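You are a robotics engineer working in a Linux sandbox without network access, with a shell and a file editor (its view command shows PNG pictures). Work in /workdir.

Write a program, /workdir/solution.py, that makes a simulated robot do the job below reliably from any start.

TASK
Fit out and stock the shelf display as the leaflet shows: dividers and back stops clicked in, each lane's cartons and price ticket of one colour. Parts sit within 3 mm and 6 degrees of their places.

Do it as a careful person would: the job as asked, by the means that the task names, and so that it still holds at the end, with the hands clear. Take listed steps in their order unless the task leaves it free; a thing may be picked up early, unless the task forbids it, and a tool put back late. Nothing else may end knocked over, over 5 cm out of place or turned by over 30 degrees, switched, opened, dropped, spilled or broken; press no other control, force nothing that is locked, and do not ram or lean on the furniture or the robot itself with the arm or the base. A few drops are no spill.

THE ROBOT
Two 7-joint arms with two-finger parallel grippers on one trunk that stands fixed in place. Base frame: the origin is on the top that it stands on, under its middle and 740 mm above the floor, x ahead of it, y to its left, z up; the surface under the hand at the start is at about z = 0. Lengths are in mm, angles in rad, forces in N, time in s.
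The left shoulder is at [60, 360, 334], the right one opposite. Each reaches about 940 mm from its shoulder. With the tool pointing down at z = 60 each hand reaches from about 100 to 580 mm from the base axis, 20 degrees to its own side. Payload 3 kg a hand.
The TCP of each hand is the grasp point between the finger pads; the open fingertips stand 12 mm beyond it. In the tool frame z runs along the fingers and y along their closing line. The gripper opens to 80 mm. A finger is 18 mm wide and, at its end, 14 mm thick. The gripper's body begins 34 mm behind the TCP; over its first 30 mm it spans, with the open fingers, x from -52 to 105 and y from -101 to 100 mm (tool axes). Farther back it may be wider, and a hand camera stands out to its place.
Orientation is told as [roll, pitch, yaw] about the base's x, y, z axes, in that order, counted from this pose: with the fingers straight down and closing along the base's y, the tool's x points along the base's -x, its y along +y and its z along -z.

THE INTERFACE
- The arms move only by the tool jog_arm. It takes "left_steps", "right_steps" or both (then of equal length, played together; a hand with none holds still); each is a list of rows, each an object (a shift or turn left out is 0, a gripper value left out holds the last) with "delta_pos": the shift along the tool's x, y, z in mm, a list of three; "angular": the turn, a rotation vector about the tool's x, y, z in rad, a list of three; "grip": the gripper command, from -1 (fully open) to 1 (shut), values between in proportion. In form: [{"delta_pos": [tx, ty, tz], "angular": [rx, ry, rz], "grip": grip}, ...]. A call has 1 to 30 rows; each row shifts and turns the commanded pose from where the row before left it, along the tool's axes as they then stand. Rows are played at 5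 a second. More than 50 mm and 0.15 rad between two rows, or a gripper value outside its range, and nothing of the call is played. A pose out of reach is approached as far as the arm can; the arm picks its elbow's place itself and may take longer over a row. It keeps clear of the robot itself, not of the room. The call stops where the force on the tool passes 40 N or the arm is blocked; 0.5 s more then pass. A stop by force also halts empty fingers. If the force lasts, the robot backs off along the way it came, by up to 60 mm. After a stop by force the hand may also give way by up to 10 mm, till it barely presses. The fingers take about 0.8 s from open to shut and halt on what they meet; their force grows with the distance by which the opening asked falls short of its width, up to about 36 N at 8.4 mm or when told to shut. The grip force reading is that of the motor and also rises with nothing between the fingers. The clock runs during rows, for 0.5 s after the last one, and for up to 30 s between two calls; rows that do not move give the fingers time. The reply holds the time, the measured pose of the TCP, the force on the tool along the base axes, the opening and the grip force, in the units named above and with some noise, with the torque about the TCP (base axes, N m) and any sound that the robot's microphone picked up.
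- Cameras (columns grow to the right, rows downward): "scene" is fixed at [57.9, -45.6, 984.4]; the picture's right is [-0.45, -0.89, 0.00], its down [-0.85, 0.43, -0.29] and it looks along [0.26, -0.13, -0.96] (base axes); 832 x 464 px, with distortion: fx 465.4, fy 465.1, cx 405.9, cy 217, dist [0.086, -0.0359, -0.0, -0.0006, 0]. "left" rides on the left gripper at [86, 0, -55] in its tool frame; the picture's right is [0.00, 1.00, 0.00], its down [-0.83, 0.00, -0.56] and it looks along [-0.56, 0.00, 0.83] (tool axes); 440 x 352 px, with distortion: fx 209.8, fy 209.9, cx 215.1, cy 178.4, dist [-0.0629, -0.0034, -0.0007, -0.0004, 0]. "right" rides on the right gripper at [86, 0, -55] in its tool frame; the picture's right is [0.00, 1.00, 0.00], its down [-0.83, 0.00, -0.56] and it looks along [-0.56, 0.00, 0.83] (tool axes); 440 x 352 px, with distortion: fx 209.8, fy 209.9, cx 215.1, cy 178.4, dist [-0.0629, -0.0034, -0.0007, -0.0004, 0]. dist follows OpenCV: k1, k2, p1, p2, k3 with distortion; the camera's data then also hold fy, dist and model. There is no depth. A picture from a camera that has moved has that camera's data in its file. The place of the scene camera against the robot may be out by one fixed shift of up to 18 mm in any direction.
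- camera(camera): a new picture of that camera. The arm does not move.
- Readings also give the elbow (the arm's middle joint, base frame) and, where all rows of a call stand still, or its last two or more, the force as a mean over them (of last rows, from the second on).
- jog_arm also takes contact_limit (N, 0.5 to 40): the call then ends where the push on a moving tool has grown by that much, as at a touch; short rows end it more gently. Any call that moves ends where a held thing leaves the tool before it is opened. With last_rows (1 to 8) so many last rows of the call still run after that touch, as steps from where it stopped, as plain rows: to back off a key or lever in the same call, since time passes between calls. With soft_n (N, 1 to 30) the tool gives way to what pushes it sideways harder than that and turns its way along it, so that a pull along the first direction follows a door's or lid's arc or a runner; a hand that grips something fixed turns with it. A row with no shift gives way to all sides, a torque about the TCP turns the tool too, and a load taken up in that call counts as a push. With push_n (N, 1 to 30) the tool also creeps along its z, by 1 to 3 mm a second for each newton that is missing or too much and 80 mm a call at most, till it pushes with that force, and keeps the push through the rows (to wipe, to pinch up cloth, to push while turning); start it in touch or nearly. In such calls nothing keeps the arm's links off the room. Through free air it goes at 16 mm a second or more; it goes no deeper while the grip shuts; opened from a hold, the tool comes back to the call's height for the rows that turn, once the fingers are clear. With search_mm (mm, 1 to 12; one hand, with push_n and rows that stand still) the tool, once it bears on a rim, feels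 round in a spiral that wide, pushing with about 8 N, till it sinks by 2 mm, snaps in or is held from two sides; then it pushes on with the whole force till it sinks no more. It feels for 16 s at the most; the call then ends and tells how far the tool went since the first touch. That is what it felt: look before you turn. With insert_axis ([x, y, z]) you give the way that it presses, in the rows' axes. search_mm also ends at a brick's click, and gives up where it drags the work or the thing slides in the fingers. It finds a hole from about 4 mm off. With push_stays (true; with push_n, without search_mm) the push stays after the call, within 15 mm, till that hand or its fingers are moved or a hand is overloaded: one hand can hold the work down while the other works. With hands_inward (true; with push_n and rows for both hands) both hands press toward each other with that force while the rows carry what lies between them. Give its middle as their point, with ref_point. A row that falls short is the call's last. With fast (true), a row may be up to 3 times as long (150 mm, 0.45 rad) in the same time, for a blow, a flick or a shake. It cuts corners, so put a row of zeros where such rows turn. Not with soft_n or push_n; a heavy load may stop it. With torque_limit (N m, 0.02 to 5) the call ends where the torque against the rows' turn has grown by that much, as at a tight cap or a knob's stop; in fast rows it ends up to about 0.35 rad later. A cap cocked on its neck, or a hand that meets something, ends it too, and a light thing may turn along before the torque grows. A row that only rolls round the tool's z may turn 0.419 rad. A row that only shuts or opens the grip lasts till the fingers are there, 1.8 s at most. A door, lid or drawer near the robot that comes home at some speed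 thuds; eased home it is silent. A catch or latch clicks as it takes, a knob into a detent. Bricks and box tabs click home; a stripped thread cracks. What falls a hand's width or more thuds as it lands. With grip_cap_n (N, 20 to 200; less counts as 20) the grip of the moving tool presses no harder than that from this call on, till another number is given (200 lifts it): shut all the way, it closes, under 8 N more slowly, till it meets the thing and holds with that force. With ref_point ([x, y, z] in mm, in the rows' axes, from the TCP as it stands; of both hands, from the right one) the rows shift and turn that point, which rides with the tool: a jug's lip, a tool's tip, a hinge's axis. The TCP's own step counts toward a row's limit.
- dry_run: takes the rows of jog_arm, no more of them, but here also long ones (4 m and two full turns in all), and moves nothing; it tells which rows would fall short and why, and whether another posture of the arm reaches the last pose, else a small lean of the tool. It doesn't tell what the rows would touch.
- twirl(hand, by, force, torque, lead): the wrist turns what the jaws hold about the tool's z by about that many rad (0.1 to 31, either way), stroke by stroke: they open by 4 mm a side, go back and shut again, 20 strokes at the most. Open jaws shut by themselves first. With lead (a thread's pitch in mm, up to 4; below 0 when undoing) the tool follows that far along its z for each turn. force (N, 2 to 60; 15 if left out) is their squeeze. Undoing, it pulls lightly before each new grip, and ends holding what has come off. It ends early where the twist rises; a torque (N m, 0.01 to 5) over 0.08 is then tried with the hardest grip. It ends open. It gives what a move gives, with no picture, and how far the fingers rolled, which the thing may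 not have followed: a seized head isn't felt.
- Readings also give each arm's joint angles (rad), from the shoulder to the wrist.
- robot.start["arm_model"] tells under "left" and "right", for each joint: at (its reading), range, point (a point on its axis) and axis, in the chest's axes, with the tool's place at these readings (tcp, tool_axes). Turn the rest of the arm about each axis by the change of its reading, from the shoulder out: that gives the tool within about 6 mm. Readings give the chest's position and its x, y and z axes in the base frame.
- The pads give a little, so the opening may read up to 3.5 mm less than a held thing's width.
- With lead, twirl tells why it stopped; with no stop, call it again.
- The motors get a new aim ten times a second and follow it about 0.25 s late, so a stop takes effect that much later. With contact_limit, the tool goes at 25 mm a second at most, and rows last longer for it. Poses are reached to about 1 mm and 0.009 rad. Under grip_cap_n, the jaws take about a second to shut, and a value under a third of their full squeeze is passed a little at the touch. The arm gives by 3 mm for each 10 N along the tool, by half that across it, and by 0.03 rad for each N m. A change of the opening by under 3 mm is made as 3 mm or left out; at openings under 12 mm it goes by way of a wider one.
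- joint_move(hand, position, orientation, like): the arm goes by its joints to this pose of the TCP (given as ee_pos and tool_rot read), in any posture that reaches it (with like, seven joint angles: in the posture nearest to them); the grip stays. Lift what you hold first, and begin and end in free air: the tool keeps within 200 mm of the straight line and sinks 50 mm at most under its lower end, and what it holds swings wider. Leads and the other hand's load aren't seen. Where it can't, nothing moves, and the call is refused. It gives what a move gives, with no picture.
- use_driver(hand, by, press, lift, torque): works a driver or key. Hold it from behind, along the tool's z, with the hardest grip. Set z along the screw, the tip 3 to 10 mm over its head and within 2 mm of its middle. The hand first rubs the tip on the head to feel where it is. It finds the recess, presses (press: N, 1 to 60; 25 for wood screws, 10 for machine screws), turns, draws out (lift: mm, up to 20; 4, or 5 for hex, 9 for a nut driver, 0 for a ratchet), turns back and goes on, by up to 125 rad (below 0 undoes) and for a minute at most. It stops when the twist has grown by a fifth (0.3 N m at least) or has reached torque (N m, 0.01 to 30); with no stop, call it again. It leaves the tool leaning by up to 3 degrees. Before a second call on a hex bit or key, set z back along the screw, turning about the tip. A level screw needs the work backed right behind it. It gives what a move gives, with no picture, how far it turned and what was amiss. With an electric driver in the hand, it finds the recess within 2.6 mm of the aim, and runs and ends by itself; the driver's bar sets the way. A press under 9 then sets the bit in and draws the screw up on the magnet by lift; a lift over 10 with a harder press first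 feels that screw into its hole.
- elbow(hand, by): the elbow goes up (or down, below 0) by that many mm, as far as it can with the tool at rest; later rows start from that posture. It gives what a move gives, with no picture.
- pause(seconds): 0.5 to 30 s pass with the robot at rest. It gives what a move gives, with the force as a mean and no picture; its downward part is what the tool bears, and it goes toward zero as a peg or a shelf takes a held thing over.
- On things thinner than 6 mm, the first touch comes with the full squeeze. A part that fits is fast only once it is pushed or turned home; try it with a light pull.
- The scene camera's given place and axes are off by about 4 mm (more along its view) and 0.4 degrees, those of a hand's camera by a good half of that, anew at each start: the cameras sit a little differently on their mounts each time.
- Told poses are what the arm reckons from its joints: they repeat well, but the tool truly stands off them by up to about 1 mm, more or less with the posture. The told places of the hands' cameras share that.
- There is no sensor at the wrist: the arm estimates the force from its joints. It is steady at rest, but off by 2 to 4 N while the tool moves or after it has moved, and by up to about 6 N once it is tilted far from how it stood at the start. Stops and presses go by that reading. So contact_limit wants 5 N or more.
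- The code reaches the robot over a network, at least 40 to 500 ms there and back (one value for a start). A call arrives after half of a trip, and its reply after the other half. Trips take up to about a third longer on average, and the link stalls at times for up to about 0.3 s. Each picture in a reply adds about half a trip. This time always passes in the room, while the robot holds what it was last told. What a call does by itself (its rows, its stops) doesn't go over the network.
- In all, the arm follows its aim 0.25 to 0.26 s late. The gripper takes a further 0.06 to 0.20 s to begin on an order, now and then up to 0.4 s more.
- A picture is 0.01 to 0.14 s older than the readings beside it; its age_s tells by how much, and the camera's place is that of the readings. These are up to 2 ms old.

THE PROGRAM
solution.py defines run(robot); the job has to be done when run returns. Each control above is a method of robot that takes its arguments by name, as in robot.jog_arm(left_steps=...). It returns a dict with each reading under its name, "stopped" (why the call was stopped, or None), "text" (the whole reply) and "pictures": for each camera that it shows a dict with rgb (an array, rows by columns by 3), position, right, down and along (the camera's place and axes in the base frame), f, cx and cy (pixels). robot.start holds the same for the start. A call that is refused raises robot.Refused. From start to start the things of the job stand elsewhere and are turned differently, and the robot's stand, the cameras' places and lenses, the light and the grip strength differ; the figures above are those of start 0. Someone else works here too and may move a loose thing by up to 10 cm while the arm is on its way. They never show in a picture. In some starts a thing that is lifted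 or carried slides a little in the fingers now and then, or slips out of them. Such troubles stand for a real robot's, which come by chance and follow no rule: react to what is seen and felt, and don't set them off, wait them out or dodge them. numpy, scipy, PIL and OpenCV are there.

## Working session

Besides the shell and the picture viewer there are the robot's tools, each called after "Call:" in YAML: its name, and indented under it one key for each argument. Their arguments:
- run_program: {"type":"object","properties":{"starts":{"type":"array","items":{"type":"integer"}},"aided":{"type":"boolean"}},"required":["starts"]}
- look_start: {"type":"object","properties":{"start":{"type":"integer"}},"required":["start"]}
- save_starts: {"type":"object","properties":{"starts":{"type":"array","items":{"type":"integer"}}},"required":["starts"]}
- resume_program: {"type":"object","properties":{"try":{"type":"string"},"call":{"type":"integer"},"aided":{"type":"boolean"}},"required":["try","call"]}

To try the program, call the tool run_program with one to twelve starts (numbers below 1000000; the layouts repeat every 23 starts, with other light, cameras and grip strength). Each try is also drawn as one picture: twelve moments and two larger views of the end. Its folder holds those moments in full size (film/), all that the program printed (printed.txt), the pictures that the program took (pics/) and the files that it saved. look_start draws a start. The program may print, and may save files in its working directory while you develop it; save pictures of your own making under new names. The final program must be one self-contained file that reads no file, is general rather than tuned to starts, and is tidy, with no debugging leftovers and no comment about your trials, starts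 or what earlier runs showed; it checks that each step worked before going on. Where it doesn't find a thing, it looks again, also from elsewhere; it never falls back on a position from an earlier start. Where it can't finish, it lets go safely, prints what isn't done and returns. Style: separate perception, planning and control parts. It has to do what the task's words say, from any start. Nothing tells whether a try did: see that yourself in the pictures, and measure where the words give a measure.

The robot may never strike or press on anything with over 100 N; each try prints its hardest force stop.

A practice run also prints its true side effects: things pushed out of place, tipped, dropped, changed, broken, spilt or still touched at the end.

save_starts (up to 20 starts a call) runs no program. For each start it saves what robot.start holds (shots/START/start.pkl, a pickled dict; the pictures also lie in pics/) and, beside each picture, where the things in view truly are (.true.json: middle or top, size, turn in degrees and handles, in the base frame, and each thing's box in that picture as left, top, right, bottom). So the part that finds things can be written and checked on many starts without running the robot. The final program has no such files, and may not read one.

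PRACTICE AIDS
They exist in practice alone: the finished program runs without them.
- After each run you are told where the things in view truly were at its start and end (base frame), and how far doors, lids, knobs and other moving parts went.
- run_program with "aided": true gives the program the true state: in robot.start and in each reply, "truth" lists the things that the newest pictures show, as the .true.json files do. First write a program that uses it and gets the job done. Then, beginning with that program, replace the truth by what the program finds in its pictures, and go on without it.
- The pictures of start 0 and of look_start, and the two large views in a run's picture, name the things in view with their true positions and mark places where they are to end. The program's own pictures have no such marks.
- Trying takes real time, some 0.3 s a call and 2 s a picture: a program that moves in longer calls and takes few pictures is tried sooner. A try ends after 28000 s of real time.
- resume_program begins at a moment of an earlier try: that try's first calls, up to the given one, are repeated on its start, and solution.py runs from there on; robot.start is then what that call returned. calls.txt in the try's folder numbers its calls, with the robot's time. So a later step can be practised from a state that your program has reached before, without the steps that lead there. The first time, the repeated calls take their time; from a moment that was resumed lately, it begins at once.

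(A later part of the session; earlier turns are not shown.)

```bash
cd /workdir; cat src/g_grasps.py
```

```text
# =============================================================================
# PLANNING: grasps, and how a hand gets to a part or to its place
# =============================================================================

HEADROOM = 32.0  # how far a travelling hand or load stays above the parts
TAKING_PLAY, LEAST_PLAY = 2.5, 1.2  # between an open finger and a part: to take it, and at the very least
OUT_OF_REACH_COST = 20.0
TIP_ROOM = 0.7  # between the fingertips and what a flat part lies on
NUDGE = 1.2  # how far an opening finger may push a part in the next lane
# Ways up from a grasp: the heading from the line away from the shoulder, the length along it, and the tool's outward lean.
SLANTS = [(0, 0, 0), (0, 70, 0), (0, 60, -0.35), (0, 70, 0.35), (0, 100, -0.6), (0, 130, 0.6), (np.pi, 70, 0),
          *[(turn, length, lean) for length, lean in ((70, 0), (70, -0.4), (140, 0)) for turn in (1.3, -1.3)]]


@dataclass(eq=False)
class Grasp:
    """The tool's pose in a part's frame, the part's width there, and its `span` if it stands askew between the pads.

    Only a firm grasp puts a part into its seat."""
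    tool: np.ndarray
    width: float
    span: float
    cost: float
    firm: bool


def pinching_tool(tip, closing, along):
    return pose(np.array(tip) - FINGER_REACH * along, np.column_stack([np.cross(closing, along), closing, along]))


def pinches(kind, axis, width, tips, leans, cost=0.0, toward=-Z, skew=0.0, firm=True):
    """Grasps with the fingertips at these points, leaning about their closing line by some degrees from a direction.

    Those that leave the pads too little to hold, or bring the palm against the part, are left out."""
    found = []
    for tip, lean, closing in itertools.product(tips, np.radians(leans), (axis, -axis)):
        tool = pinching_tool(tip, closing, rot_of(lean * axis) @ toward)
        pads = [apply(tool, PAD_POINTS + side * (width / 2 - 0.5) * Y) for side in (-1, 1)]
        held = min((kind.boxes.distance(pad).min(1) < 0).sum() for pad in pads)
        if held >= 15 and PALM.at(tool).gap(kind.boxes) > 2:
            tool = pose(turn=rot_z(skew)) @ tool
            span = 2 * np.abs(kind.boxes.at(inverse(tool)).corners()[..., 1]).max() if skew else width
            found.append(Grasp(tool, width, span, cost + abs(lean) + 25 / held, firm))
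    return found


def both_ways(*values):
    return sorted({side * value for value in values for side in (-1, 1)}, key=abs)


def flat_pinches(kind, axis, width, spot, normal):
    """Grasps of a flat part's edges, for when it lies on either face."""
    depth = kind.size @ normal / 2 - TIP_ROOM
    return [grasp for side in (-1, 1) for grasp in
            pinches(kind, axis, width, [spot - side * depth * normal], [0], toward=-side * normal, firm=False)]


def divider_grasps(kind):
    """The farther from its middle a divider is pressed, the less surely it clicks."""
    leans = both_ways(0, 15, 30, 40)
    return (pinches(kind, X, 7, [(0, 7, 31)], leans) + pinches(kind, X, 7, [(0, 14, 31), (0, -4, 30)], leans, 0.6)
            + pinches(kind, X, 7, [(0, 21, 32), (0, -14, 27)], leans, 3.0) + pinches(kind, X, 7, [(0, 28, 33)], leans, 6.0)
            + pinches(kind, X, 7, [(0, 58, 34), (0, -45, 20)], both_ways(0, 10, 25), 1.0, firm=False)
            + flat_pinches(kind, Z, 50, np.array([0, 55, 25]), X))


def stop_grasps(kind):
    return (pinches(kind, Y, 4, [(0, -15, 42)], both_ways(0, 15, 30, 45))
            + pinches(kind, Y, 4, [(x, -15, 46) for x in (-9, 0, 9)], both_ways(0, 15, 30), 0.8)
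            + pinches(kind, X, 36, [(0, y, 50) for y in (-20, -15, -10)], both_ways(0, 20), 1.0, firm=False)
            + pinches(kind, X, 36, [(0, y, 3) for y in (-4, 4, 9)], both_ways(0, 15, 30), toward=-Y, firm=False)
            + pinches(kind, X, 36, [(0, -9.3, 7.7)], [45], 1.0, toward=-Y, firm=False)
            + pinches(kind, X, 36, [(0, -2, 9)], (50, 30, 10, -10, -30), toward=Y, firm=False)
            + pinches(kind, Z, 6, [(x, 5, 3) for x in (-12.5, 12.5)], both_ways(0, 15, 30, 45), 0.8, toward=-Y, firm=False)
            + [grasp for side in (-1, 1) for axis, width, y, z in ((Z, 6, 7, 3), (Y, 4, -15, 48)) for grasp in
               pinches(kind, axis, width, [(6 * side, y, z)], both_ways(0, 15), toward=-side * X, firm=False)])


def fence_grasps(kind):
    leans = both_ways(0, 8, 15, 30, 45)
    return (pinches(kind, Y, 3, [(0, 0, 21), (0, 0, 27)], leans)
            + pinches(kind, Y, 3, [(x, 0, 25) for x in (-13, 13)], leans, 0.6)
            + pinches(kind, X, 44, [(0, 0, 24)], leans)
            + pinches(kind, X, 44, [(0, y, 30) for y in (-5, 0, 5)], leans, 0.4)
            + flat_pinches(kind, X, 44, np.array([0, 0, 10]), Y))


def carton_grasps(kind):
    leans = both_ways(0, 8, 15, 30, 45, 60)
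    return (pinches(kind, X, 50, [(0, 0, 54)], leans) + pinches(kind, X, 50, [(0, 0, 61)], leans, 0.2)
            + pinches(kind, X, 50, [(0, 0, 67)], leans, 0.6) + pinches(kind, X, 50, [(0, 0, 72.7)], leans, 1.0)
            + pinches(kind, X, 50, [(0, y, z) for y, z in ((-8, 68), (8, 68), (-9, 75), (9, 75))], leans, 1.2)
            + pinches(kind, Y, 34, [(0, 0, 62)], leans, 0.2) + pinches(kind, Y, 34, [(0, 0, 69)], leans, 0.8)
            + pinches(kind, Y, 34, [(x, 0, 64) for x in (-15, 15)], leans, 0.7))


def ticket_grasps(kind):
    leans = both_ways(0, 4, 8, 14, 22, 30, 40, 50, 58)
    return (pinches(kind, X, 48, [(0, 0, 16), (0, 0, 22)], leans)
            + pinches(kind, X, 48, [(0, y, z) for y in (-4, 4) for z in (17, 22)], leans, 0.5)
            + pinches(kind, Y, 3, [(0, 0, 16)], both_ways(0, 15, 30))
            + flat_pinches(kind, X, 48, np.array([0, 0, 6]), Y))


def clip_grasps(kind):
    return pinches(kind, Y, 10, [(0, 0, 1.5)], [0]) + pinches(kind, X, 26, [(0, 0, 1.5)], [0], 0.3)


GRASPS = {DIVIDER: divider_grasps(DIVIDER), STOP: stop_grasps(STOP), FENCE: fence_grasps(FENCE),
          CARTON: carton_grasps(CARTON), TICKET: ticket_grasps(TICKET),
          HEADER: pinches(HEADER, Y, 4, [(0, 0, 106)], both_ways(0, 15, 30)),
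          **{kind: pinches(kind, Y, kind.size[1], [(0, 0, max(1.5, kind.size[2] - 14))], [0]) for kind, _ in BASE.handles},
          **{kind: clip_grasps(kind) for kind, _ in TRAY.handles}}


def rough_grasps(kind, where, around, play=TAKING_PLAY):
    """Grasps that go by how a part happens to lie, some as deep as the fingers get; they free it from a tight spot."""
    def deepest(top, lean):
        along, fingers, depth = rot_of(np.radians(lean) * axis) @ toward, finger_boxes(width + 2 * play), 0.0
        for more in 13 / 2 ** np.arange(6):
            tool = pinching_tool(top + (depth + more) * toward + TIP_ROOM * down, axis, along)
            depth += more * (fingers.at(tool).gap(around) > 0)
        return depth

    down, around, found = -where[2, :3], around.at(inverse(where)), []
    around = around[around.distance(kind.middle) < kind.size.max() / 2 + 60]
    points = np.vstack([kind.skin[0], *kind.boxes.corners()]) - kind.middle
    for axis, width in zip(np.eye(3), kind.size):
        if width < FULL_OPENING - 10 and abs(axis @ down) < 0.85:
            toward = unit(down - (axis @ down) * axis)
            across = np.cross(axis, toward)
            for share, lean in itertools.product(both_ways(0, 0.3, 0.6, 0.9), both_ways(0, 12, 25, 40, 55)):
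                aside = share * (points @ across).max()
                level = (points @ toward)[np.abs(points @ across - aside) < 9].min(initial=(points @ toward).max())
                top = kind.middle + level * toward + aside * across
                tips = [top + depth * toward for depth in np.unique(np.minimum((7, 14, 26), deepest(top, lean))) if depth]
                found += pinches(kind, axis, width, tips, [lean], 1 + abs(share), toward, firm=False)
    return found + (skew_grasps(kind) if kind is CARTON and is_upright(where) else [])


@functools.cache
def skew_grasps(kind):
    """Grasps of a standing block's opposite corners, which may turn it square; the pads have to reach past both."""
    found = []
    for axis, width, skews in ((X, 50, (10, 20, 28, 31, 34)), (Y, 34, (10, 20, 24, 26, 27, 28, 29, 30))):
        for skew, lean in itertools.product(both_ways(*skews), both_ways(25, 45, 50, 55)):
            needed = (0.3 if axis is X else 0.8) * max(abs(skew) - 20, 0)
            for depth in np.arange(needed, -1, -1.6):
                tip = 54 * Z + depth * np.sign(lean) * np.cross(Z, axis)
                found += pinches(kind, axis, width, [tip], [lean], 2.5 + abs(skew) / 60 + 0.6 * (needed - depth),
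                                 skew=np.radians(skew), firm=False)
    return found


def touches(part):
    """Grasps of no width, in which the shut fingers bear on a part's body: on its middle, or toward one of its edges."""
    body, found = part.boxes(), []
    *sides, top = (body.axes[0] * body.half[0]).T[np.abs(body.axes[0][2]).argsort()]
    spots = [(0.0, top)] + list(itertools.product(both_ways(0.7), sides))
    for (share, side), yaw, lean in itertools.product(spots, np.arange(12) * np.pi / 6, both_ways(0, 0.3, 0.45, 0.6, 0.85)):
        spot = body.middle[0] + np.sign(top[2]) * top + share * side
        tool = pose(spot, rot_z(yaw) @ rot_y(lean) @ TOOL_DOWN) @ pose((9 * np.sign(lean), 0, -FINGER_REACH))
        if hand_boxes(0).at(shifted(tool, 6 * Z)).gap(body) > 0.5:
            found.append(Grasp(inverse(part.pose) @ tool, 0, 0, abs(lean) + 2 * abs(share), False))
    return found


@dataclass
class Access:
    """How a hand gets down to a grasp: tool poses from over the `height` on, and postures for the first of them."""
    hand: str
    grasp: Grasp
    opening: float
    height: float
    tools: list
    joints: np.ndarray
    costs: np.ndarray

    @property
    def cost(self):
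        return self.costs[0]


class Station:
    """A pose at which a part can be taken or left, with what stands round it.

    `rim` is the height of the socket or clip there, and `cost` that of the part's further way."""

    def __init__(self, place, part, where, cost=0.0, seat=None, rim=0.0):
        self.part, self.where, self.cost, self.seat, self.rim = part, where, cost, seat, rim
        self.board = place.board_under(apply(where, part.kind.middle))
        self.on_board = inverse(place.boards[self.board]) @ where if self.board else None
        self.room = place.room()
        self.fine = self.room + place.things([part]) + FOOT_ROOM
        beside = [other for other in place.parts if other.seat and other.kind is part.kind and not part.kind.clicks]
        self.snug = (self.room + place.things([part] + beside) + FOOT_ROOM
                     + Boxes.joined(other.boxes() for other in beside).grown(-NUDGE * X))
        self.coarse = self.room + place.things([part], fine=False)
        self.spaces = {hand: Space(hand, self.coarse, PARKED) for hand in HANDS}
        self.failures = Counter(hand for hand, spot in place.out_of_reach if np.linalg.norm(spot - where[:3, 3]) < 20)
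        self.play = LEAST_PLAY if self.board is BASE and where is part.pose and part in place.parts else TAKING_PLAY
        self.finger_room = functools.cache(self._finger_room)
        self.postures = functools.cache(self._postures)
        self.access = functools.cache(self._access)

    def rough_grasps(self, most=160):
        """A fair choice of the rough grasps that a hand can get to here."""
        found = np.random.default_rng(0).permutation(rough_grasps(self.part.kind, self.where, self.snug, self.play))
        return list(itertools.islice((grasp for grasp in found
                                      if any(self.least_cost(hand, grasp, True) < np.inf for hand in HANDS)), most))

    def fits(self, grasp, taking):
        return (grasp.firm or not self.seat) and self.finger_room(grasp)[0] >= grasp.span + 2 * self.play * taking

    def _finger_room(self, grasp):
        """The widest useful opening that fits there, and what the tightness costs."""
        tool = self.where @ grasp.tool
        palm_room = PALM.at(tool).gap(self.fine) if tool[2, 2] < -0.45 else 0
        if palm_room > 2:
            tool = tool if grasp.firm else shifted(tool, Z)
            for play, room in ((7, 1.5), (5, 1.5), (3.5, 1.5), (TAKING_PLAY, 1), (1.6, 0), (LEAST_PLAY, 0)):
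                opening = min(grasp.span + 2 * play, FULL_OPENING)
                nudges = play == LEAST_PLAY
                if finger_boxes(opening).at(tool).gap(self.snug if nudges else self.fine) > room:
                    return opening, 1.0 / play + nudges + 1.5 * np.exp(-palm_room / 4)
        return 0.0, np.inf

    def _postures(self, hand, grasp):
        return self.spaces[hand].rated_postures([self.where @ grasp.tool], near_work=True)

    def least_cost(self, hand, grasp, taking):
        """A cost that the access with this hand and grasp will not fall below."""
        if not self.fits(grasp, taking):
            return np.inf
        tightness = self.finger_room(grasp)[1]
        return tightness + self.postures(hand, grasp)[1].min(initial=np.inf) + OUT_OF_REACH_COST * self.failures[hand]

    def _ways_up(self, hand, grasp, opening):
        """Chains of tool poses: straight up, or else slanting off, as near the arm's own foot or at full stretch."""
        tool = self.where @ grasp.tool
        body = hand_boxes(opening) + self.part.kind.boxes.at(inverse(grasp.tool))
        outward = unit((tool[:3, 3] - SHOULDER[hand]) * (1, 1, 0))
        for (turn, length, lean), height in itertools.product(SLANTS, (TALLEST_PART, TALLEST_LOOSE)):
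            top = moved(tool, np.concatenate([length * rot_z(turn) @ outward, lean * np.cross(Z, outward)]))
            top = shifted(top, (height + HEADROOM - body.at(top).corners()[..., 2].min()) * Z)
            lows = [[shifted(tool, low * Z)] for low in (35, 55, 85) if low < top[2, 3] - tool[2, 3]]
            detour = 0.003 * length + abs(lean) + 0.8 * (height < TALLEST_PART)
            yield height, [[tool, *low, top] for low in (lows if length else [[]])], detour

    def _is_free(self, tools, grasp, opening):
        load = self.part.kind.boxes.at(inverse(grasp.tool))
        for tool in spaced(tools, 15)[1:]:
            aside = np.linalg.norm(tool[:2, 3] - tools[0][:2, 3]) > 1
            if (PALM.at(tool).gap(self.fine) < 2 + 3 * aside
                    or finger_boxes(opening).at(tool).gap(self.snug) < 4 * aside
                    or load.at(tool).gap(self.coarse if aside else self.room) < 1 + 5 * aside):
                return False
        return hand_boxes(opening).at(tools[-1]).gap(self.fine) > 15

    def _access(self, hand, grasp):
        opening, tightness = self.finger_room(grasp)
        start, least = self.postures(hand, grasp)
        found, extra = [], tightness + OUT_OF_REACH_COST * self.failures[hand]
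        for height, chains, detour in self._ways_up(hand, grasp, opening):
            for tools in chains:
                joints, costs = self.spaces[hand].rated_postures(spaced(tools, 50), near_work=True, start=start[:30:2])
                if not len(joints):
                    break
                if self._is_free(tools, grasp, opening):
                    found.append(Access(hand, grasp, opening, height, tools[::-1], joints, costs + extra + detour))
                    break
            if found and (found[-1].cost < least[0] + extra + 1.2 or len(found) > 2):
                break
        return min(found, key=lambda access: access.cost, default=None)
```

```bash
cd /workdir; cat src/g_tasks.py
```

```text
# =============================================================================
# PLANNING: what to do next
# =============================================================================

SHORT_DRAG, WIDEST_TURN = 43.0, 0.35  # a board stays well within 5 cm and 30 degrees of how it stood, if it can
WORTH_A_DRAG = 15.0
MOST_MOVES = 8  # of one part, before it is no longer moved just to get it into the open
FRICTION_LEVER = 0.71  # the mean lever of a plate's friction on the bench, as a share of half its diagonal
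# The room that the palm needs round the base and round a ticket, and that which the base's cartons take from it.
ROOM_ROUND_BASE = Boxes.spanning((-202, 202, -25, 45, 84, 150), (-170, 170, -120, 120, 84, 150))
ROOM_ROUND_TICKET = Boxes.spanning((-103, 103, -25, 25, 0, 150))
STOCK = Boxes.spanning((-91, 91, -57, 15, 0, 150))


def next_carry(place, seats):
    """The next carry toward filling the seats: for the first seat that can be served, with the handiest part.

    What has fallen onto the base is taken off it first, even if its neighbours have to come out for that."""
    for part in (part for part in place.riders(BASE) if not is_upright(part.pose)):
        beside = [other for other in place.parts if other.seat and other.kind is part.kind and not part.kind.clicks]
        if carry := carry_away(place, part) or clearing_carry(place, part, [part.middle()], carry_away, beside):
            return carry
    for seat in seats:
        best = None
        for part in place.candidates(seat):
            best = route(place, part, seat, best.cost if best else np.inf) or best
        if best:
            return best
    for seat in seats:
        for part in place.candidates(seat):
            points = [part.middle(), apply(place.base @ seat.pose, part.kind.middle)]
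            if carry := clearing_carry(place, part, points, functools.partial(route, seat=seat)):
                return carry
    return None


def way_to_leave(place, hold):
    """A station and an access for a part as it is now held: its target if possible, else anywhere safe."""
    part, target, grasp = hold.part, hold.target, hold.true_grasp()
    may_try = hold.tries < 4 and not (part.kind is HEADER and hold.misses)  # a miss turns it unseen in the fingers

    def planned():
        where = place.boards[target.board] @ target.on_board if target.board else target.where
        return [Station(place, part, where @ like, 0.0, target.seat, target.rim) for like in part.kind.likenesses
                if may_try and is_vacant(place, part, where)]

    def laid_down():
        poses = [pose(turn=rot_z(yaw) @ TOOL_DOWN) @ hold.pose for yaw in np.arange(8) * np.pi / 4]
        return [Station(place, part, shifted(where, (*spot, -part.kind.boxes.at(where).corners()[..., 2].min())))
                for spot in bench_spots(place, part, 3) for where in poses]

    def trial(station):
        _, (access,) = yield from accesses(station.cost, [(station, hold.hand, grasp, False)])
        yield station, access

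    for stations in (planned, lambda: resting_stations(place, part) if hold.tries < 7 else [], laid_down):
        found = cheapest(map(trial, stations()), OUT_OF_REACH_COST)
        if found:
            return found
    return None


def carry_away(place, part, points=()):
    """A carry that puts a part down in the open as it is, well away from these points; a thin one goes into a clip."""
    source, clips = Station(place, part, part.pose), clip_stations(place, part) if is_upright(part.pose) else []
    spots = clips + bench_stations(place, part, part.pose, 4, points, UNSTEADY_COST * bool(clips))
    return (best_carry(place, source, spots, 8.0) or best_carry(place, source, spots, more=source.rough_grasps())
            if part.moves < MOST_MOVES else None)


def rescue(place, seats):
    """A carry that gets a needed part out of a spot from which it has no way to its seat."""
    needed = (part for seat in seats for part in place.candidates(seat)
              if any(best_access(end, False) for end in seat_stations(place, part, seat)))
    for part in dict.fromkeys(needed):
        for plan in (functools.partial(carry_away, points=[part.middle()]), raking):
            if carry := plan(place, part) or clearing_carry(place, part, [part.middle()], plan):
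                return carry
    return None


def raking(place, part):
    """A carry that draws a lying part along, with the fingertips on its top, to where it can be gripped or has more room."""
    def openness(where):
        return min(part.kind.boxes.at(where).gap(place.room()[1:] + FOOT_ROOM), 70.0)

    def room_on_the_way(body, end):
        """A part that is propped on something low slides up over it."""
        return Boxes.joined(body.at(shifted(where, (1 + np.clip(slope @ (where - part.pose)[:2, 3], 0, 10)) * Z))
                            for where in spaced([part.pose, end], 10)).gap(around)

    def trial(end, hand, touch):
        yield touch.cost + end.cost + 2 * USUAL_COST
        yield touch.cost + end.cost + USUAL_COST + float(source.least_cost(hand, touch, True))
        if room_on_the_way(hand_boxes(0).at(touch.tool), end.where) > 2.5:
            yield from direct_trial(source, end, hand, touch, False)

    source, around, ends = Station(place, part, part.pose), place.room()[1:] + place.things([part]) + FOOT_ROOM, []
    face = part.pose[:3, np.abs(part.pose[2, :3]).argmax()]
    slope = -face[:2] / face[2]
    room = min(room_on_the_way(part.kind.boxes, part.pose), 3.0) - 2.0
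    more = rough_grasps(part.kind, part.kind.rest_of(part.pose), place.room()[:1])
    for heading in np.arange(16) * np.pi / 8 if part.moves < MOST_MOVES and not is_upright(part.pose) else ():
        for length in (30, 60, 90, 130):
            end = shifted(part.pose, length * rot_z(heading) @ X)
            if room_on_the_way(part.kind.boxes, end) < room or apply(end, part.kind.middle)[0] < BENCH_FRONT + 70:
                break
            if access := best_access(Station(place, part, place.settled(part.kind, end)), True, 7.0, more):
                ends.append(Station(place, part, end, float(access.cost) + length / 100))
            elif openness(end) > openness(part.pose) + 2:
                ends.append(Station(place, part, end, float(16 - openness(end) / 10) + length / 100))
    return cheapest(itertools.starmap(trial, itertools.product(ends, HANDS, touches(part))))


def clearing_carry(place, part, points, plan, seated=()):
    """A carry that takes a loose part, or one of `seated`, away from these points, so that there is a plan for a part."""
    def distance(other):
        return min(np.linalg.norm(other.middle() - point) for point in points)

    loose = [other for other in place.parts if other is not part and other.is_loose() and distance(other) < 190]
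    near = sorted(loose, key=distance) + sorted((other for other in seated if distance(other) < 110), key=distance)
    if near and plan(place.without(near), part):
        culprits = (other for other in near if plan(place.without([other]), part))
        accomplices = (other for other in near if not plan(place.without(set(near) - {other}), part))
        for other in itertools.chain(culprits, accomplices, near[:len(loose)]):
            if carry := carry_away(place, other, points):
                return carry
    return None


def crampedness(place, board, where):
    """By how many mm the work on a board at this pose would lack room: at an arm's foot, or for the hand's palm."""
    def near_foot(spot, needed):
        return max(needed - min(np.linalg.norm(spot[:2, 3] - SHOULDER[hand][:2]) for hand in HANDS), 0)

    def hemmed_in(room, around):
        return 2 * max(8 - room.gap(around), 0)

    if board is BASE:
        seats = [near_foot(where @ seat.pose, 230 if seat.pose[1, 3] < -30 else 205) for seat in place.open_seats(SEATS)]
        around = LEAFLET_BOXES.at(place.leaflet) + TRUNK
        return np.linalg.norm(seats) + hemmed_in(ROOM_ROUND_BASE.at(where), around)
    spots = [where @ inverse(place.boards[board]) @ part.pose for part in place.fixtures(board) if part.kind is TICKET]
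    return np.linalg.norm([near_foot(spot, 180) + hemmed_in(ROOM_ROUND_TICKET.at(spot), STOCK.at(place.base))
                           for spot in spots])


def drawback(place, board, where):
    """What speaks against a pose of a board: lack of room, and how far it is from where it stood."""
    distance, angle = apart(place.homes[board], where)
    if distance > board.leeway or angle > WIDEST_TURN:
        return np.inf
    return crampedness(place, board, where) + 20 * angle + 0.5 * max(distance - SHORT_DRAG, 0)


def dragged(board, where, point, shift, steps=10):
    """The poses that a board slides through when one of its points is drawn along a straight line."""
    poses, radius = [where], FRICTION_LEVER * np.linalg.norm(board.plate.half[0, :2])
    for _ in range(steps):
        lever = poses[-1][:3, :3] @ (point - board.plate.middle[0]) * (1, 1, 0)
        turn = np.cross(lever, shift / steps) / (radius ** 2 + lever @ lever)
        poses.append(moved(poses[-1], np.concatenate([shift / steps, turn]), apply(poses[-1], point)))
    return poses


def drag_options(place, board, limit):
    """Ways to slide a board that leave it less cramped, the best first: a grip, the poses, and the parts in the way."""
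    start, riders = place.boards[board], place.riders(board)
    loose = [part for part in place.parts if not place.board_under(part.middle())]
    around = place.room()[1:] + place.things([board] + riders + loose)
    room = min(board.plate.at(start).gap(around), 6.0) - 0.5
    grips = [Station(place, Part(kind, kind.colours[0], start @ spot), start @ spot) for kind, spot in board.handles]
    options = []
    for grip in (grip for grip in grips if best_access(grip, True, 7.0)):
        for heading, length in itertools.product(np.arange(24) * np.pi / 12, range(13, int(board.leeway) + 20, 7)):
            poses = dragged(board, start, grip.on_board[:3, 3], length * rot_z(heading) @ X)
            cost = drawback(place, board, poses[-1]) + 0.1 * length
            swept = Boxes.joined(board.plate.at(where) for where in poses[2::2])
            if cost < limit and swept.gap(around) > room:
                blockers = [part for part in loose if swept.gap(part.boxes()) < 8]
                options.append((cost + WORTH_A_DRAG * len(blockers), grip, poses, blockers))
    return [option[1:] for option in sorted(options, key=lambda option: option[0]) if option[0] < limit]


def boxes_in_a_ticket(place, board):
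    """Whether a ticket on this board will be hard to take once the cartons stand on the base."""
    later = place.without([part for part in place.parts if part.kind is not TICKET])
    later.parts += [Part(CARTON, seat.colour(place.lanes), place.base @ seat.pose, seat) for seat in SEATS if seat.kind is CARTON]
    return any(part.kind is TICKET and not best_access(Station(later, part, part.pose), True, 5.0)
               for part in place.fixtures(board))


def drags(place, board, gain):
    """Carries that slide a board so as to gain this much, or that first clear its way, each with its outcome."""
    for grip, poses, blockers in drag_options(place, board, drawback(place, board, place.boards[board]) - gain)[:40]:
        after = place.without(blockers).after_move(board, poses[-1])
        carry = best_carry(place, grip, [Station(after, grip.part, poses[-1] @ grip.on_board)], 12.0)
        if carry and not blockers:
            yield replace(carry, slide=poses), after
        elif carry and (carry := carry_away(place, blockers[0], apply(poses[-1], board.plate.corners()[0]))):
            yield carry, after


def early_drag(place):
    """A carry toward getting a cramped board into the open while it can still be gripped; None if none is called for."""
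    cramped = (board for board, where in place.boards.items() if crampedness(place, board, where) > WORTH_A_DRAG
               and (board is BASE or boxes_in_a_ticket(place, board)))
    return next((carry for board in cramped for carry, _ in drags(place, board, WORTH_A_DRAG)), None)


def freeing_drag(place, seats):
    """A carry toward sliding a board to where one of the seats can be served."""
    cramped = (board for board, where in place.boards.items() if crampedness(place, board, where) > 0)
    return next((carry for board in cramped for carry, after in itertools.islice(drags(place, board, -WORTH_A_DRAG), 5)
                 if any(route(after, part, seat) for seat in seats for part in after.candidates(seat))), None)
```

```bash
cd /workdir; cat src/k_handler.py
```

```text
# =============================================================================
# CONTROL: taking, passing on and leaving parts
# =============================================================================

TOUCH, HARDEST_PUSH = 8.0, 30.0  # N
GENTLE_GRIP, FULL_GRIP = 20, 200
OVERSHOOT = 2.0  # of a finger that opens from a hold
HEADER_SHUNT = 17.0
PROBES = [2.2 * Y, -2.2 * Y, 1.6 * X, -1.6 * X, 0 * X]  # where a divider is set down anew after it has met the rim of its slot
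TICKET_LEADS = (0.08, 0.28)  # how clearly it must be seen to have slid: high up, and in the shade just over the dark base
LONGEST_SLIDE = 24.0  # by which a part may sit higher in the fingers than it seems to


class Handler:
    """Handles the parts, looking before each step and checking after it."""

    def __init__(self, arms, watch):
        self.arms, self.watch, self.rig, self.place = arms, watch, arms.rig, arms.place
        self.way_down = {}
        self.alarms = 0

    def perform(self, carry):
        (self.drag if carry.slide else self.carry if carry.take.grasp.width else self.rake)(carry)

    def carry(self, carry):
        part, take = carry.source.part, carry.take
        self._grip(carry.source, take, functools.partial(self._locate, part))
        held = inverse(self.rig.tool(take.hand)) @ part.pose
        if self.rig.opening(take.hand) < take.grasp.width + 2.5:
            held = squared(held, take.grasp)
        self.arms.take_hold(Hold(part, take.hand, held, take.grasp, carry.target))
        self.place.parts.remove(part)
        part.moves += 1
        self._lift()
        if carry.handover:
            self._pass_on(carry.handover, carry.leave)
        self.leave(carry.target, carry.leave)

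    def drag(self, carry):
        """Slides a board over the bench."""
        def locate(views, doubt):
            return self._locate_board(board, views[-1], doubt) @ carry.source.on_board

        hand, board = carry.take.hand, carry.source.board
        self._grip(carry.source, carry.take, locate)
        grip = inverse(carry.slide[0]) @ self.rig.aim[hand]
        self.rig.jog(hand, *[where @ grip for where in carry.slide[1:]], step=3, contact_limit=HARDEST_PUSH)
        self.rig.jog(hand, self.rig.corrected(hand, carry.slide[-1] @ grip), step=2, contact_limit=HARDEST_PUSH)
        self.rig.jog(hand, rest=3, soft_n=3)
        self.place.move(board, self.rig.tool(hand) @ inverse(grip))
        self.rig.set_fingers(hand, carry.leave.opening)
        self.way_down[hand] = carry.leave.tools
        self.withdraw()
        self._locate_board(board, self.arms.look(hand), 8.0)

    def rake(self, carry):
        """Draws a part over the bench with the shut fingers bearing on it."""
        part, hand, tools = carry.source.part, carry.take.hand, carry.take.tools
        shift = carry.target.where[:3, 3] - carry.source.where[:3, 3]
        part.moves += 1
        self._arrive(carry.take)
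        tools = moved_along(tools, self._locate(part, [self.arms.look(hand)], 5.0) @ carry.take.grasp.tool)
        self.rig.set_fingers(hand, 0)
        self._come_down(hand, tools[:-1] + [shifted(tools[-1], 6 * Z)], carry.source)
        self.rig.press(hand, TOUCH)
        bearing = self.rig.aim[hand]
        self.rig.press(hand, TOUCH, shifted(bearing, shift), rest=0)
        self.way_down[hand] = moved_along(carry.leave.tools, self.rig.aim[hand])
        part.pose = shifted(part.pose, (self.rig.aim[hand] - bearing)[:3, 3] * (1, 1, 0))
        self.withdraw()
        self.watch.update(self.arms.look_round(part.middle(), 260, (0.0, 2.1, -2.1)), part.middle())

    def leave(self, station, access):
        """Puts the held part down, or into its socket or clip."""
        hold, hand = self.arms.hold, access.hand
        hold.tries += 1
        leads = TICKET_LEADS if hold.part.kind is TICKET else [0.08 if hold.misses else 0.18] * 2
        self._arrive(access)
        where = self._look_to_leave(station, 6.0, leads[0])
        if np.any(np.array(apart(where @ inverse(hold.pose), access.tools[-1])) > (3.0, 0.04)):
            raise Setback(f"the {hold.part.name} needs another way down")
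        tools = moved_along(access.tools, where @ inverse(hold.pose))
        upper, lower = cut_at_hover(tools, hand_boxes(hold.grasp.span) + hold.boxes(), self.place.things(), 6.5)
        self._come_down(hand, upper, station)
        where = self._look_to_leave(station, 2.5, leads[1])
        tools = moved_along(upper[-1:] + lower, where @ inverse(hold.pose))
        if not self._insert(tools, station):
            self._check_reach(hand, station)
            hold.misses += 1
            hold.part.mishaps[hand, hold.grasp] += 1
            raise Setback(f"the {hold.part.name} did not go home")
        opening = max(access.opening, self.rig.opening(hand) + 3.3)
        if hold.part.kind is CARTON:
            self._rise_clear(hand, opening)
        self.rig.set_fingers(hand, opening)
        self.arms.hold = None
        self.place.note(hold.part, shifted(where, (station.where[2, 3] - where[2, 3]) * Z), station.seat)
        self.withdraw(upper[-1][2, 3])
        self._check_left(hold.part, self.arms.look(hand))
        self.withdraw()
        self.alarms = 0
        if hold.part.kind is HEADER and not station.seat:  # its ends do not show from above
            self.watch.update(self.arms.look_round(where[:3, 3], 290, yaw_of(where) + SIDES), where[:3, 3])

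    def let_go(self):
        """Lowers the held part till it touches something, and lets go of it."""
        hold, start = self.arms.hold, self.rig.aim[self.arms.hold.hand]
        self.way_down[hold.hand] = [start]
        self.rig.jog(hold.hand, shifted(start, -self.arms.load().corners()[..., 2].min() * Z), step=5, contact_limit=TOUCH)
        self.rig.set_fingers(hold.hand, hold.grasp.span + 2 * TAKING_PLAY)
        self.arms.drop_hold("had to be let go")

    def withdraw(self, height=np.inf):
        """Takes each hand back up the way it came, at first straight up; it stays below `height` if that is given."""
        for hand, tools in list(self.way_down.items()):
            here = self.rig.aim[hand]
            above = [tool for tool in tools[::-1] if here[2, 3] + 2 < tool[2, 3] <= height + 0.1]
            if above:
                first = shifted(here, min(above[0][2, 3] - here[2, 3], 25) * Z)
                self.rig.jog(hand, first, step=5, contact_limit=25)
                self.rig.jog(hand, *above)
            if height == np.inf:
                del self.way_down[hand]

    def _arrive(self, access):
        hand = access.hand
        self.arms.park(other_hand(hand))
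        effort = np.linalg.norm((access.joints - self.rig.joints(hand)) * JOINT_SWEEP, axis=1) / 4000
        self.arms.go(hand, access.joints[np.argmin(access.costs + effort)])

    def _check_reach(self, hand, station):
        if self.rig.is_cramped:
            self.place.out_of_reach.append((hand, station.where[:3, 3]))
            raise Setback(f"the {hand} arm is too cramped to work on the {station.part.name} there")

    def _rise_clear(self, hand, opening):
        """The fingers overshoot as they open, so between two cartons they first rise just clear of their tops."""
        cartons = Boxes.joined(part.boxes() for part in self.place.parts if part.kind is CARTON)
        fingers = finger_boxes(opening + 2 * OVERSHOOT)
        tools = [shifted(self.rig.aim[hand], rise * Z) for rise in range(13)]
        clear = next((tool for tool in tools if fingers.at(tool).gap(cartons) > 2.4), tools[0])
        if clear is not tools[0]:
            self.rig.jog(hand, clear, step=3)

    def _come_down(self, hand, tools, station):
        self.way_down[hand] = tools
        if not self.rig.jog(hand, *tools[1:], step=5, contact_limit=1.5 * TOUCH):
            self._check_reach(hand, station)
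            raise Setback(f"the {hand} hand was stopped on its way down", self.rig.tool(hand)[:3, 3])

    def _lower(self, hand, tools):
        """Follows the poses in short stages that make up for the arm's lag; tells whether nothing was touched."""
        return all(self.rig.jog(hand, self.rig.corrected(hand, tool), step=4, contact_limit=TOUCH)
                   for tool in spaced(tools, 14))

    def _locate(self, part, views, doubt):
        """A part's pose by all these pictures, if the newest still shows it there."""
        if self.watch.locate(part, views[-1:], doubt).is_below(0.28):
            raise Setback(f"the {part.name} is not seen where it was", part.middle())
        part.pose = self.watch.locate(part, views, doubt).pose
        return part.pose

    def _locate_board(self, board, view, doubt):
        where = self.watch.locate_board(board, [view], doubt)
        if where is None:
            raise Setback(f"the {board.name} is not seen where it was", self.place.boards[board][:3, 3])
        return where

    def _check_surroundings(self, view, where):
        """Asks for a new look if something near the work has moved, but not over and over for the same step."""
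        spots = self.watch.surprises(view, where[:3, 3]) if self.alarms < 2 else []
        if spots:
            self.alarms += 1
            raise Setback("something has moved", spots[0])

    def _grip(self, station, access, locate):
        """Goes down to a thing, locating it on the way, and shuts the fingers on it."""
        def look_for_goal(doubt, leeway):
            views.append(self.arms.look(hand))
            tool = locate(views, doubt) @ access.grasp.tool
            self._check_surroundings(views[-1], station.where)
            if np.any(np.array(apart(tool, access.tools[-1])) > leeway):
                raise Setback(f"the {part.name} needs another grasp", part.middle() if part.is_loose() else None)
            return tool

        hand, part, views = access.hand, station.part, []
        self.rig.set_fingers(hand, access.opening, grip_cap_n=GENTLE_GRIP if part.kind in (CARTON, TICKET) else FULL_GRIP)
        part.mishaps[hand, access.grasp] += 1
        self._arrive(access)
        goal = look_for_goal(5.0, (4.0, 0.08))
        upper, lower = cut_at_hover(moved_along(access.tools, goal), hand_boxes(access.opening), self.place.things(), 8.5)
        self._come_down(hand, upper, station)
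        goal = look_for_goal(3.0, (6.0, 0.12))
        self._lower(hand, moved_along(upper[-1:] + lower, goal))
        reached = apart(self.rig.tool(hand), goal)[0] < 3.5
        if reached:
            self.rig.set_fingers(hand, 0)
        else:
            self._check_reach(hand, station)
        if not (reached and self.arms.is_gripping(hand, access.grasp)):
            self.rig.set_fingers(hand, access.opening)
            raise Setback(f"the fingers missed the {part.name}", part.middle())
        part.mishaps[hand, access.grasp] -= 1

    def _lift(self):
        hold = self.arms.hold
        free = self.rig.jog(hold.hand, shifted(self.rig.aim[hold.hand], 12 * Z), step=3, contact_limit=2 * TOUCH)
        self.arms.check_hold()
        if not free:
            self.rig.set_fingers(hold.hand, hold.grasp.span + 2 * TAKING_PLAY)
            self.arms.hold = None
            self.place.note(hold.part, hold.part.pose)
            hold.part.mishaps[hold.hand, hold.grasp] += 1
            raise Setback(f"the {hold.part.name} does not come free", hold.part.middle())
        self.withdraw()
        self.arms.check_hold()

    def _pass_on(self, handover, access):
        hold, grasp = self.arms.hold, access.grasp
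        giver, taker = hold.hand, access.hand
        self.arms.go(giver, handover.giver)
        self.arms.check_hold()
        hold.pose = self.watch.locate_held(hold.part, hold.pose, self.rig.look(giver), 0.18)
        if handover_room(hold.true_grasp(), grasp) < 3:
            raise Setback(f"the {hold.part.name} cannot be passed on as it is held")
        self.rig.set_fingers(taker, grasp.width + 14, grip_cap_n=GENTLE_GRIP)
        self.arms.go(taker, handover.taker)
        stand_off = self.rig.aim[taker]
        where = self.rig.tool(giver) @ hold.pose
        for back in (STAND_OFF, 28):
            self.rig.jog(taker, backed(where @ grasp.tool, back), step=4, contact_limit=TOUCH)
            giving = hand_boxes(hold.grasp.width).at(self.rig.tool(giver))
            where = self.watch.locate_offered(hold.part, where, self.rig.look(taker), giving)
        reached = self._lower(taker, [backed(where @ grasp.tool, back) for back in (28, 0)])
        if reached:
            self.rig.set_fingers(taker, 0, grip_cap_n=GENTLE_GRIP if hold.part.kind in (CARTON, TICKET) else FULL_GRIP)
        if not (reached and self.arms.is_gripping(taker, grasp)):
            self.rig.set_fingers(taker, grasp.width + 14)
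            self.rig.jog(taker, stand_off, step=5)
            hold.part.mishaps[giver, hold.grasp] += 1
            raise Setback(f"the {taker} hand missed the {hold.part.name}")
        self.rig.set_fingers(giver, hold.grasp.width + 14)
        held = squared(inverse(self.rig.tool(taker)) @ where, grasp)
        self.arms.take_hold(Hold(hold.part, taker, held, grasp, hold.target))
        self.rig.jog(giver, backed(self.rig.aim[giver], STAND_OFF), step=5, contact_limit=2 * TOUCH)
        self.arms.check_hold()

    def _look_to_leave(self, station, doubt, lead):
        """Where a picture shows the held part's place; how the part is held is measured anew."""
        hold = self.arms.hold
        self.arms.check_hold()
        view = self.rig.look(hold.hand)
        hold.pose = self.watch.locate_held(hold.part, hold.pose, view, lead)
        view = view.without(self.arms.load().grown(1.0))
        where = self._locate_board(station.board, view, doubt) @ station.on_board if station.board else station.where
        self._check_surroundings(view, where)
        return where

    def _insert(self, tools, station):
        """Lowers the held part along the tool poses till it bears, and presses it home; tells whether it got there."""
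        hold, goal, rim, snaps = self.arms.hold, tools[-1], station.rim, self.rig.snaps
        hand, clicks = hold.hand, bool(station.seat) and hold.part.kind.clicks

        def height():
            return self.rig.tool(hand)[2, 3] - goal[2, 3]

        def is_down():
            return abs(height()) < (1.5 if hold.has_slid() else max(rim - 2.5, 4.2))

        def has_clicked():
            return self.rig.snaps > snaps

        self._set_down(hand, tools, rim)
        for probe in PROBES if hold.part.kind is DIVIDER and rim else ():  # pressed on one end, it would turn in the fingers
            if rim - 0.7 < height() < rim + 3:
                goal = shifted(tools[-1], station.where[:3, :3] @ probe)
                self._set_down(hand, [goal], rim)
        is_in = is_down()
        for force in (10, 18, 28, HARDEST_PUSH, HARDEST_PUSH) if clicks else (8, 10) if rim else ():
            self.arms.check_hold()
            if height() > rim + 8 or (has_clicked() if clicks else is_in and height() < 1.3):
                break
            feeling = {"search_mm": 3} if not is_in else {"soft_n": 3} if force == HARDEST_PUSH else {}
            is_in |= self.rig.press(hand, force, **feeling) or is_down()
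            if self.rig.is_cramped:
                return has_clicked() if clicks else is_down()
            if is_in and feeling and hold.part.kind is FENCE:
                self._draw_off_end(hand, goal, station.where[:3, 0])
            if is_in and (feeling and not has_clicked() or not clicks):  # feeling round leaves a part leaning
                straight = between(shifted(goal, height() * Z), self.rig.tool(hand), 0.25)
                self.rig.jog(hand, straight, step=2, contact_limit=TOUCH)
        for side in (-1, 1) if hold.part.kind is HEADER and station.seat and is_in else ():
            if height() > 5:  # it has caught on one end of its slot and hangs askew, till it is slid off that end
                for shift, rest in ((side * HEADER_SHUNT, 5), (0, 14)):
                    self.rig.press(hand, TOUCH, shifted(goal, shift * station.where[:3, 0] + height() * Z), rest=rest)
        self.arms.check_hold()
        if clicks:
            return has_clicked() or is_in and self._clicks_when_eased(hand)
        return is_in and (height() < 2.5 or hold.misses > 0 or hold.part.kind is not HEADER) if rim else height() < 3.5

    def _set_down(self, hand, tools, rim):
        """Goes along the poses to just over the rim of a socket, and on down till the held part bears."""
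        over = [shifted(tools[-1], (rim + lift) * Z) for lift in (4.5, 1.5)]
        if self._lower(hand, [tool for tool in tools if tool[2, 3] > over[0][2, 3]] + over):
            self.rig.jog(hand, self.rig.corrected(hand, shifted(tools[-1], -LONGEST_SLIDE * Z)), step=2, contact_limit=TOUCH)

    def _draw_off_end(self, hand, goal, along):
        """A part that bears on an end wall of its slot tips, and takes the hand the way in which it has to go on."""
        drift = (self.rig.tool(hand) - goal)[:3, 3] @ along
        if abs(drift) > 2.0:
            self.rig.jog(hand, shifted(self.rig.tool(hand), 4.0 * np.sign(drift) * along), step=1, contact_limit=0.75 * TOUCH)
            self.rig.press(hand, TOUCH)

    def _clicks_when_eased(self, hand):
        """A part that has been pressed in may click only as the hand eases off."""
        snaps, start = self.rig.snaps, self.rig.aim[hand]
        self.rig.jog(hand, shifted(start, 6 * Z), step=1, contact_limit=0.75 * TOUCH)
        if self.rig.snaps > snaps:
            self.rig.jog(hand, start, step=2, contact_limit=2 * TOUCH)
        return self.rig.snaps > snaps

    def _check_left(self, part, view):
        """Makes sure that a part has stayed where it was put."""
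        found = self.watch.review(part, [view])
        if found.is_below(0.22) or found.is_above(0.4) and has_strayed(part.kind, part.pose, found.pose, True):
            raise Setback(f"the {part.name} is not seen to stand as it was put", part.middle())


def squared(held, grasp):
    """A part's pose in the tool's frame once the pads have turned it square and centred it."""
    k = np.abs(held[1, :3]).argmax()
    sine = np.cross(held[:3, k] * np.sign(held[1, k]), Y)
    held = pose(turn=rot_of(unit(sine) * np.arcsin(np.linalg.norm(sine)))) @ held
    return shifted(held, -apply(held, grasp.tool[:3, 3])[1] * Y)


def moved_along(tools, goal):
    """The tool poses, all shifted and turned on the spot as the last one is to reach the goal."""
    shift, turn = goal[:3, 3] - tools[-1][:3, 3], goal[:3, :3] @ tools[-1][:3, :3].T
    return [pose(tool[:3, 3] + shift, turn @ tool[:3, :3]) for tool in tools]


def cut_at_hover(tools, body, things, room):
    """A way down in two parts, cut where the body first comes within `room` of the things."""
    for k, ends in enumerate(zip(tools, tools[1:]), 1):
        chain = spaced(ends, 3)
        for hover, tool in zip(chain, chain[1:]):
            if body.at(tool).gap(things) < room:
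                return tools[:k] + [hover], tools[k:]
    return tools, tools[-1:]
```

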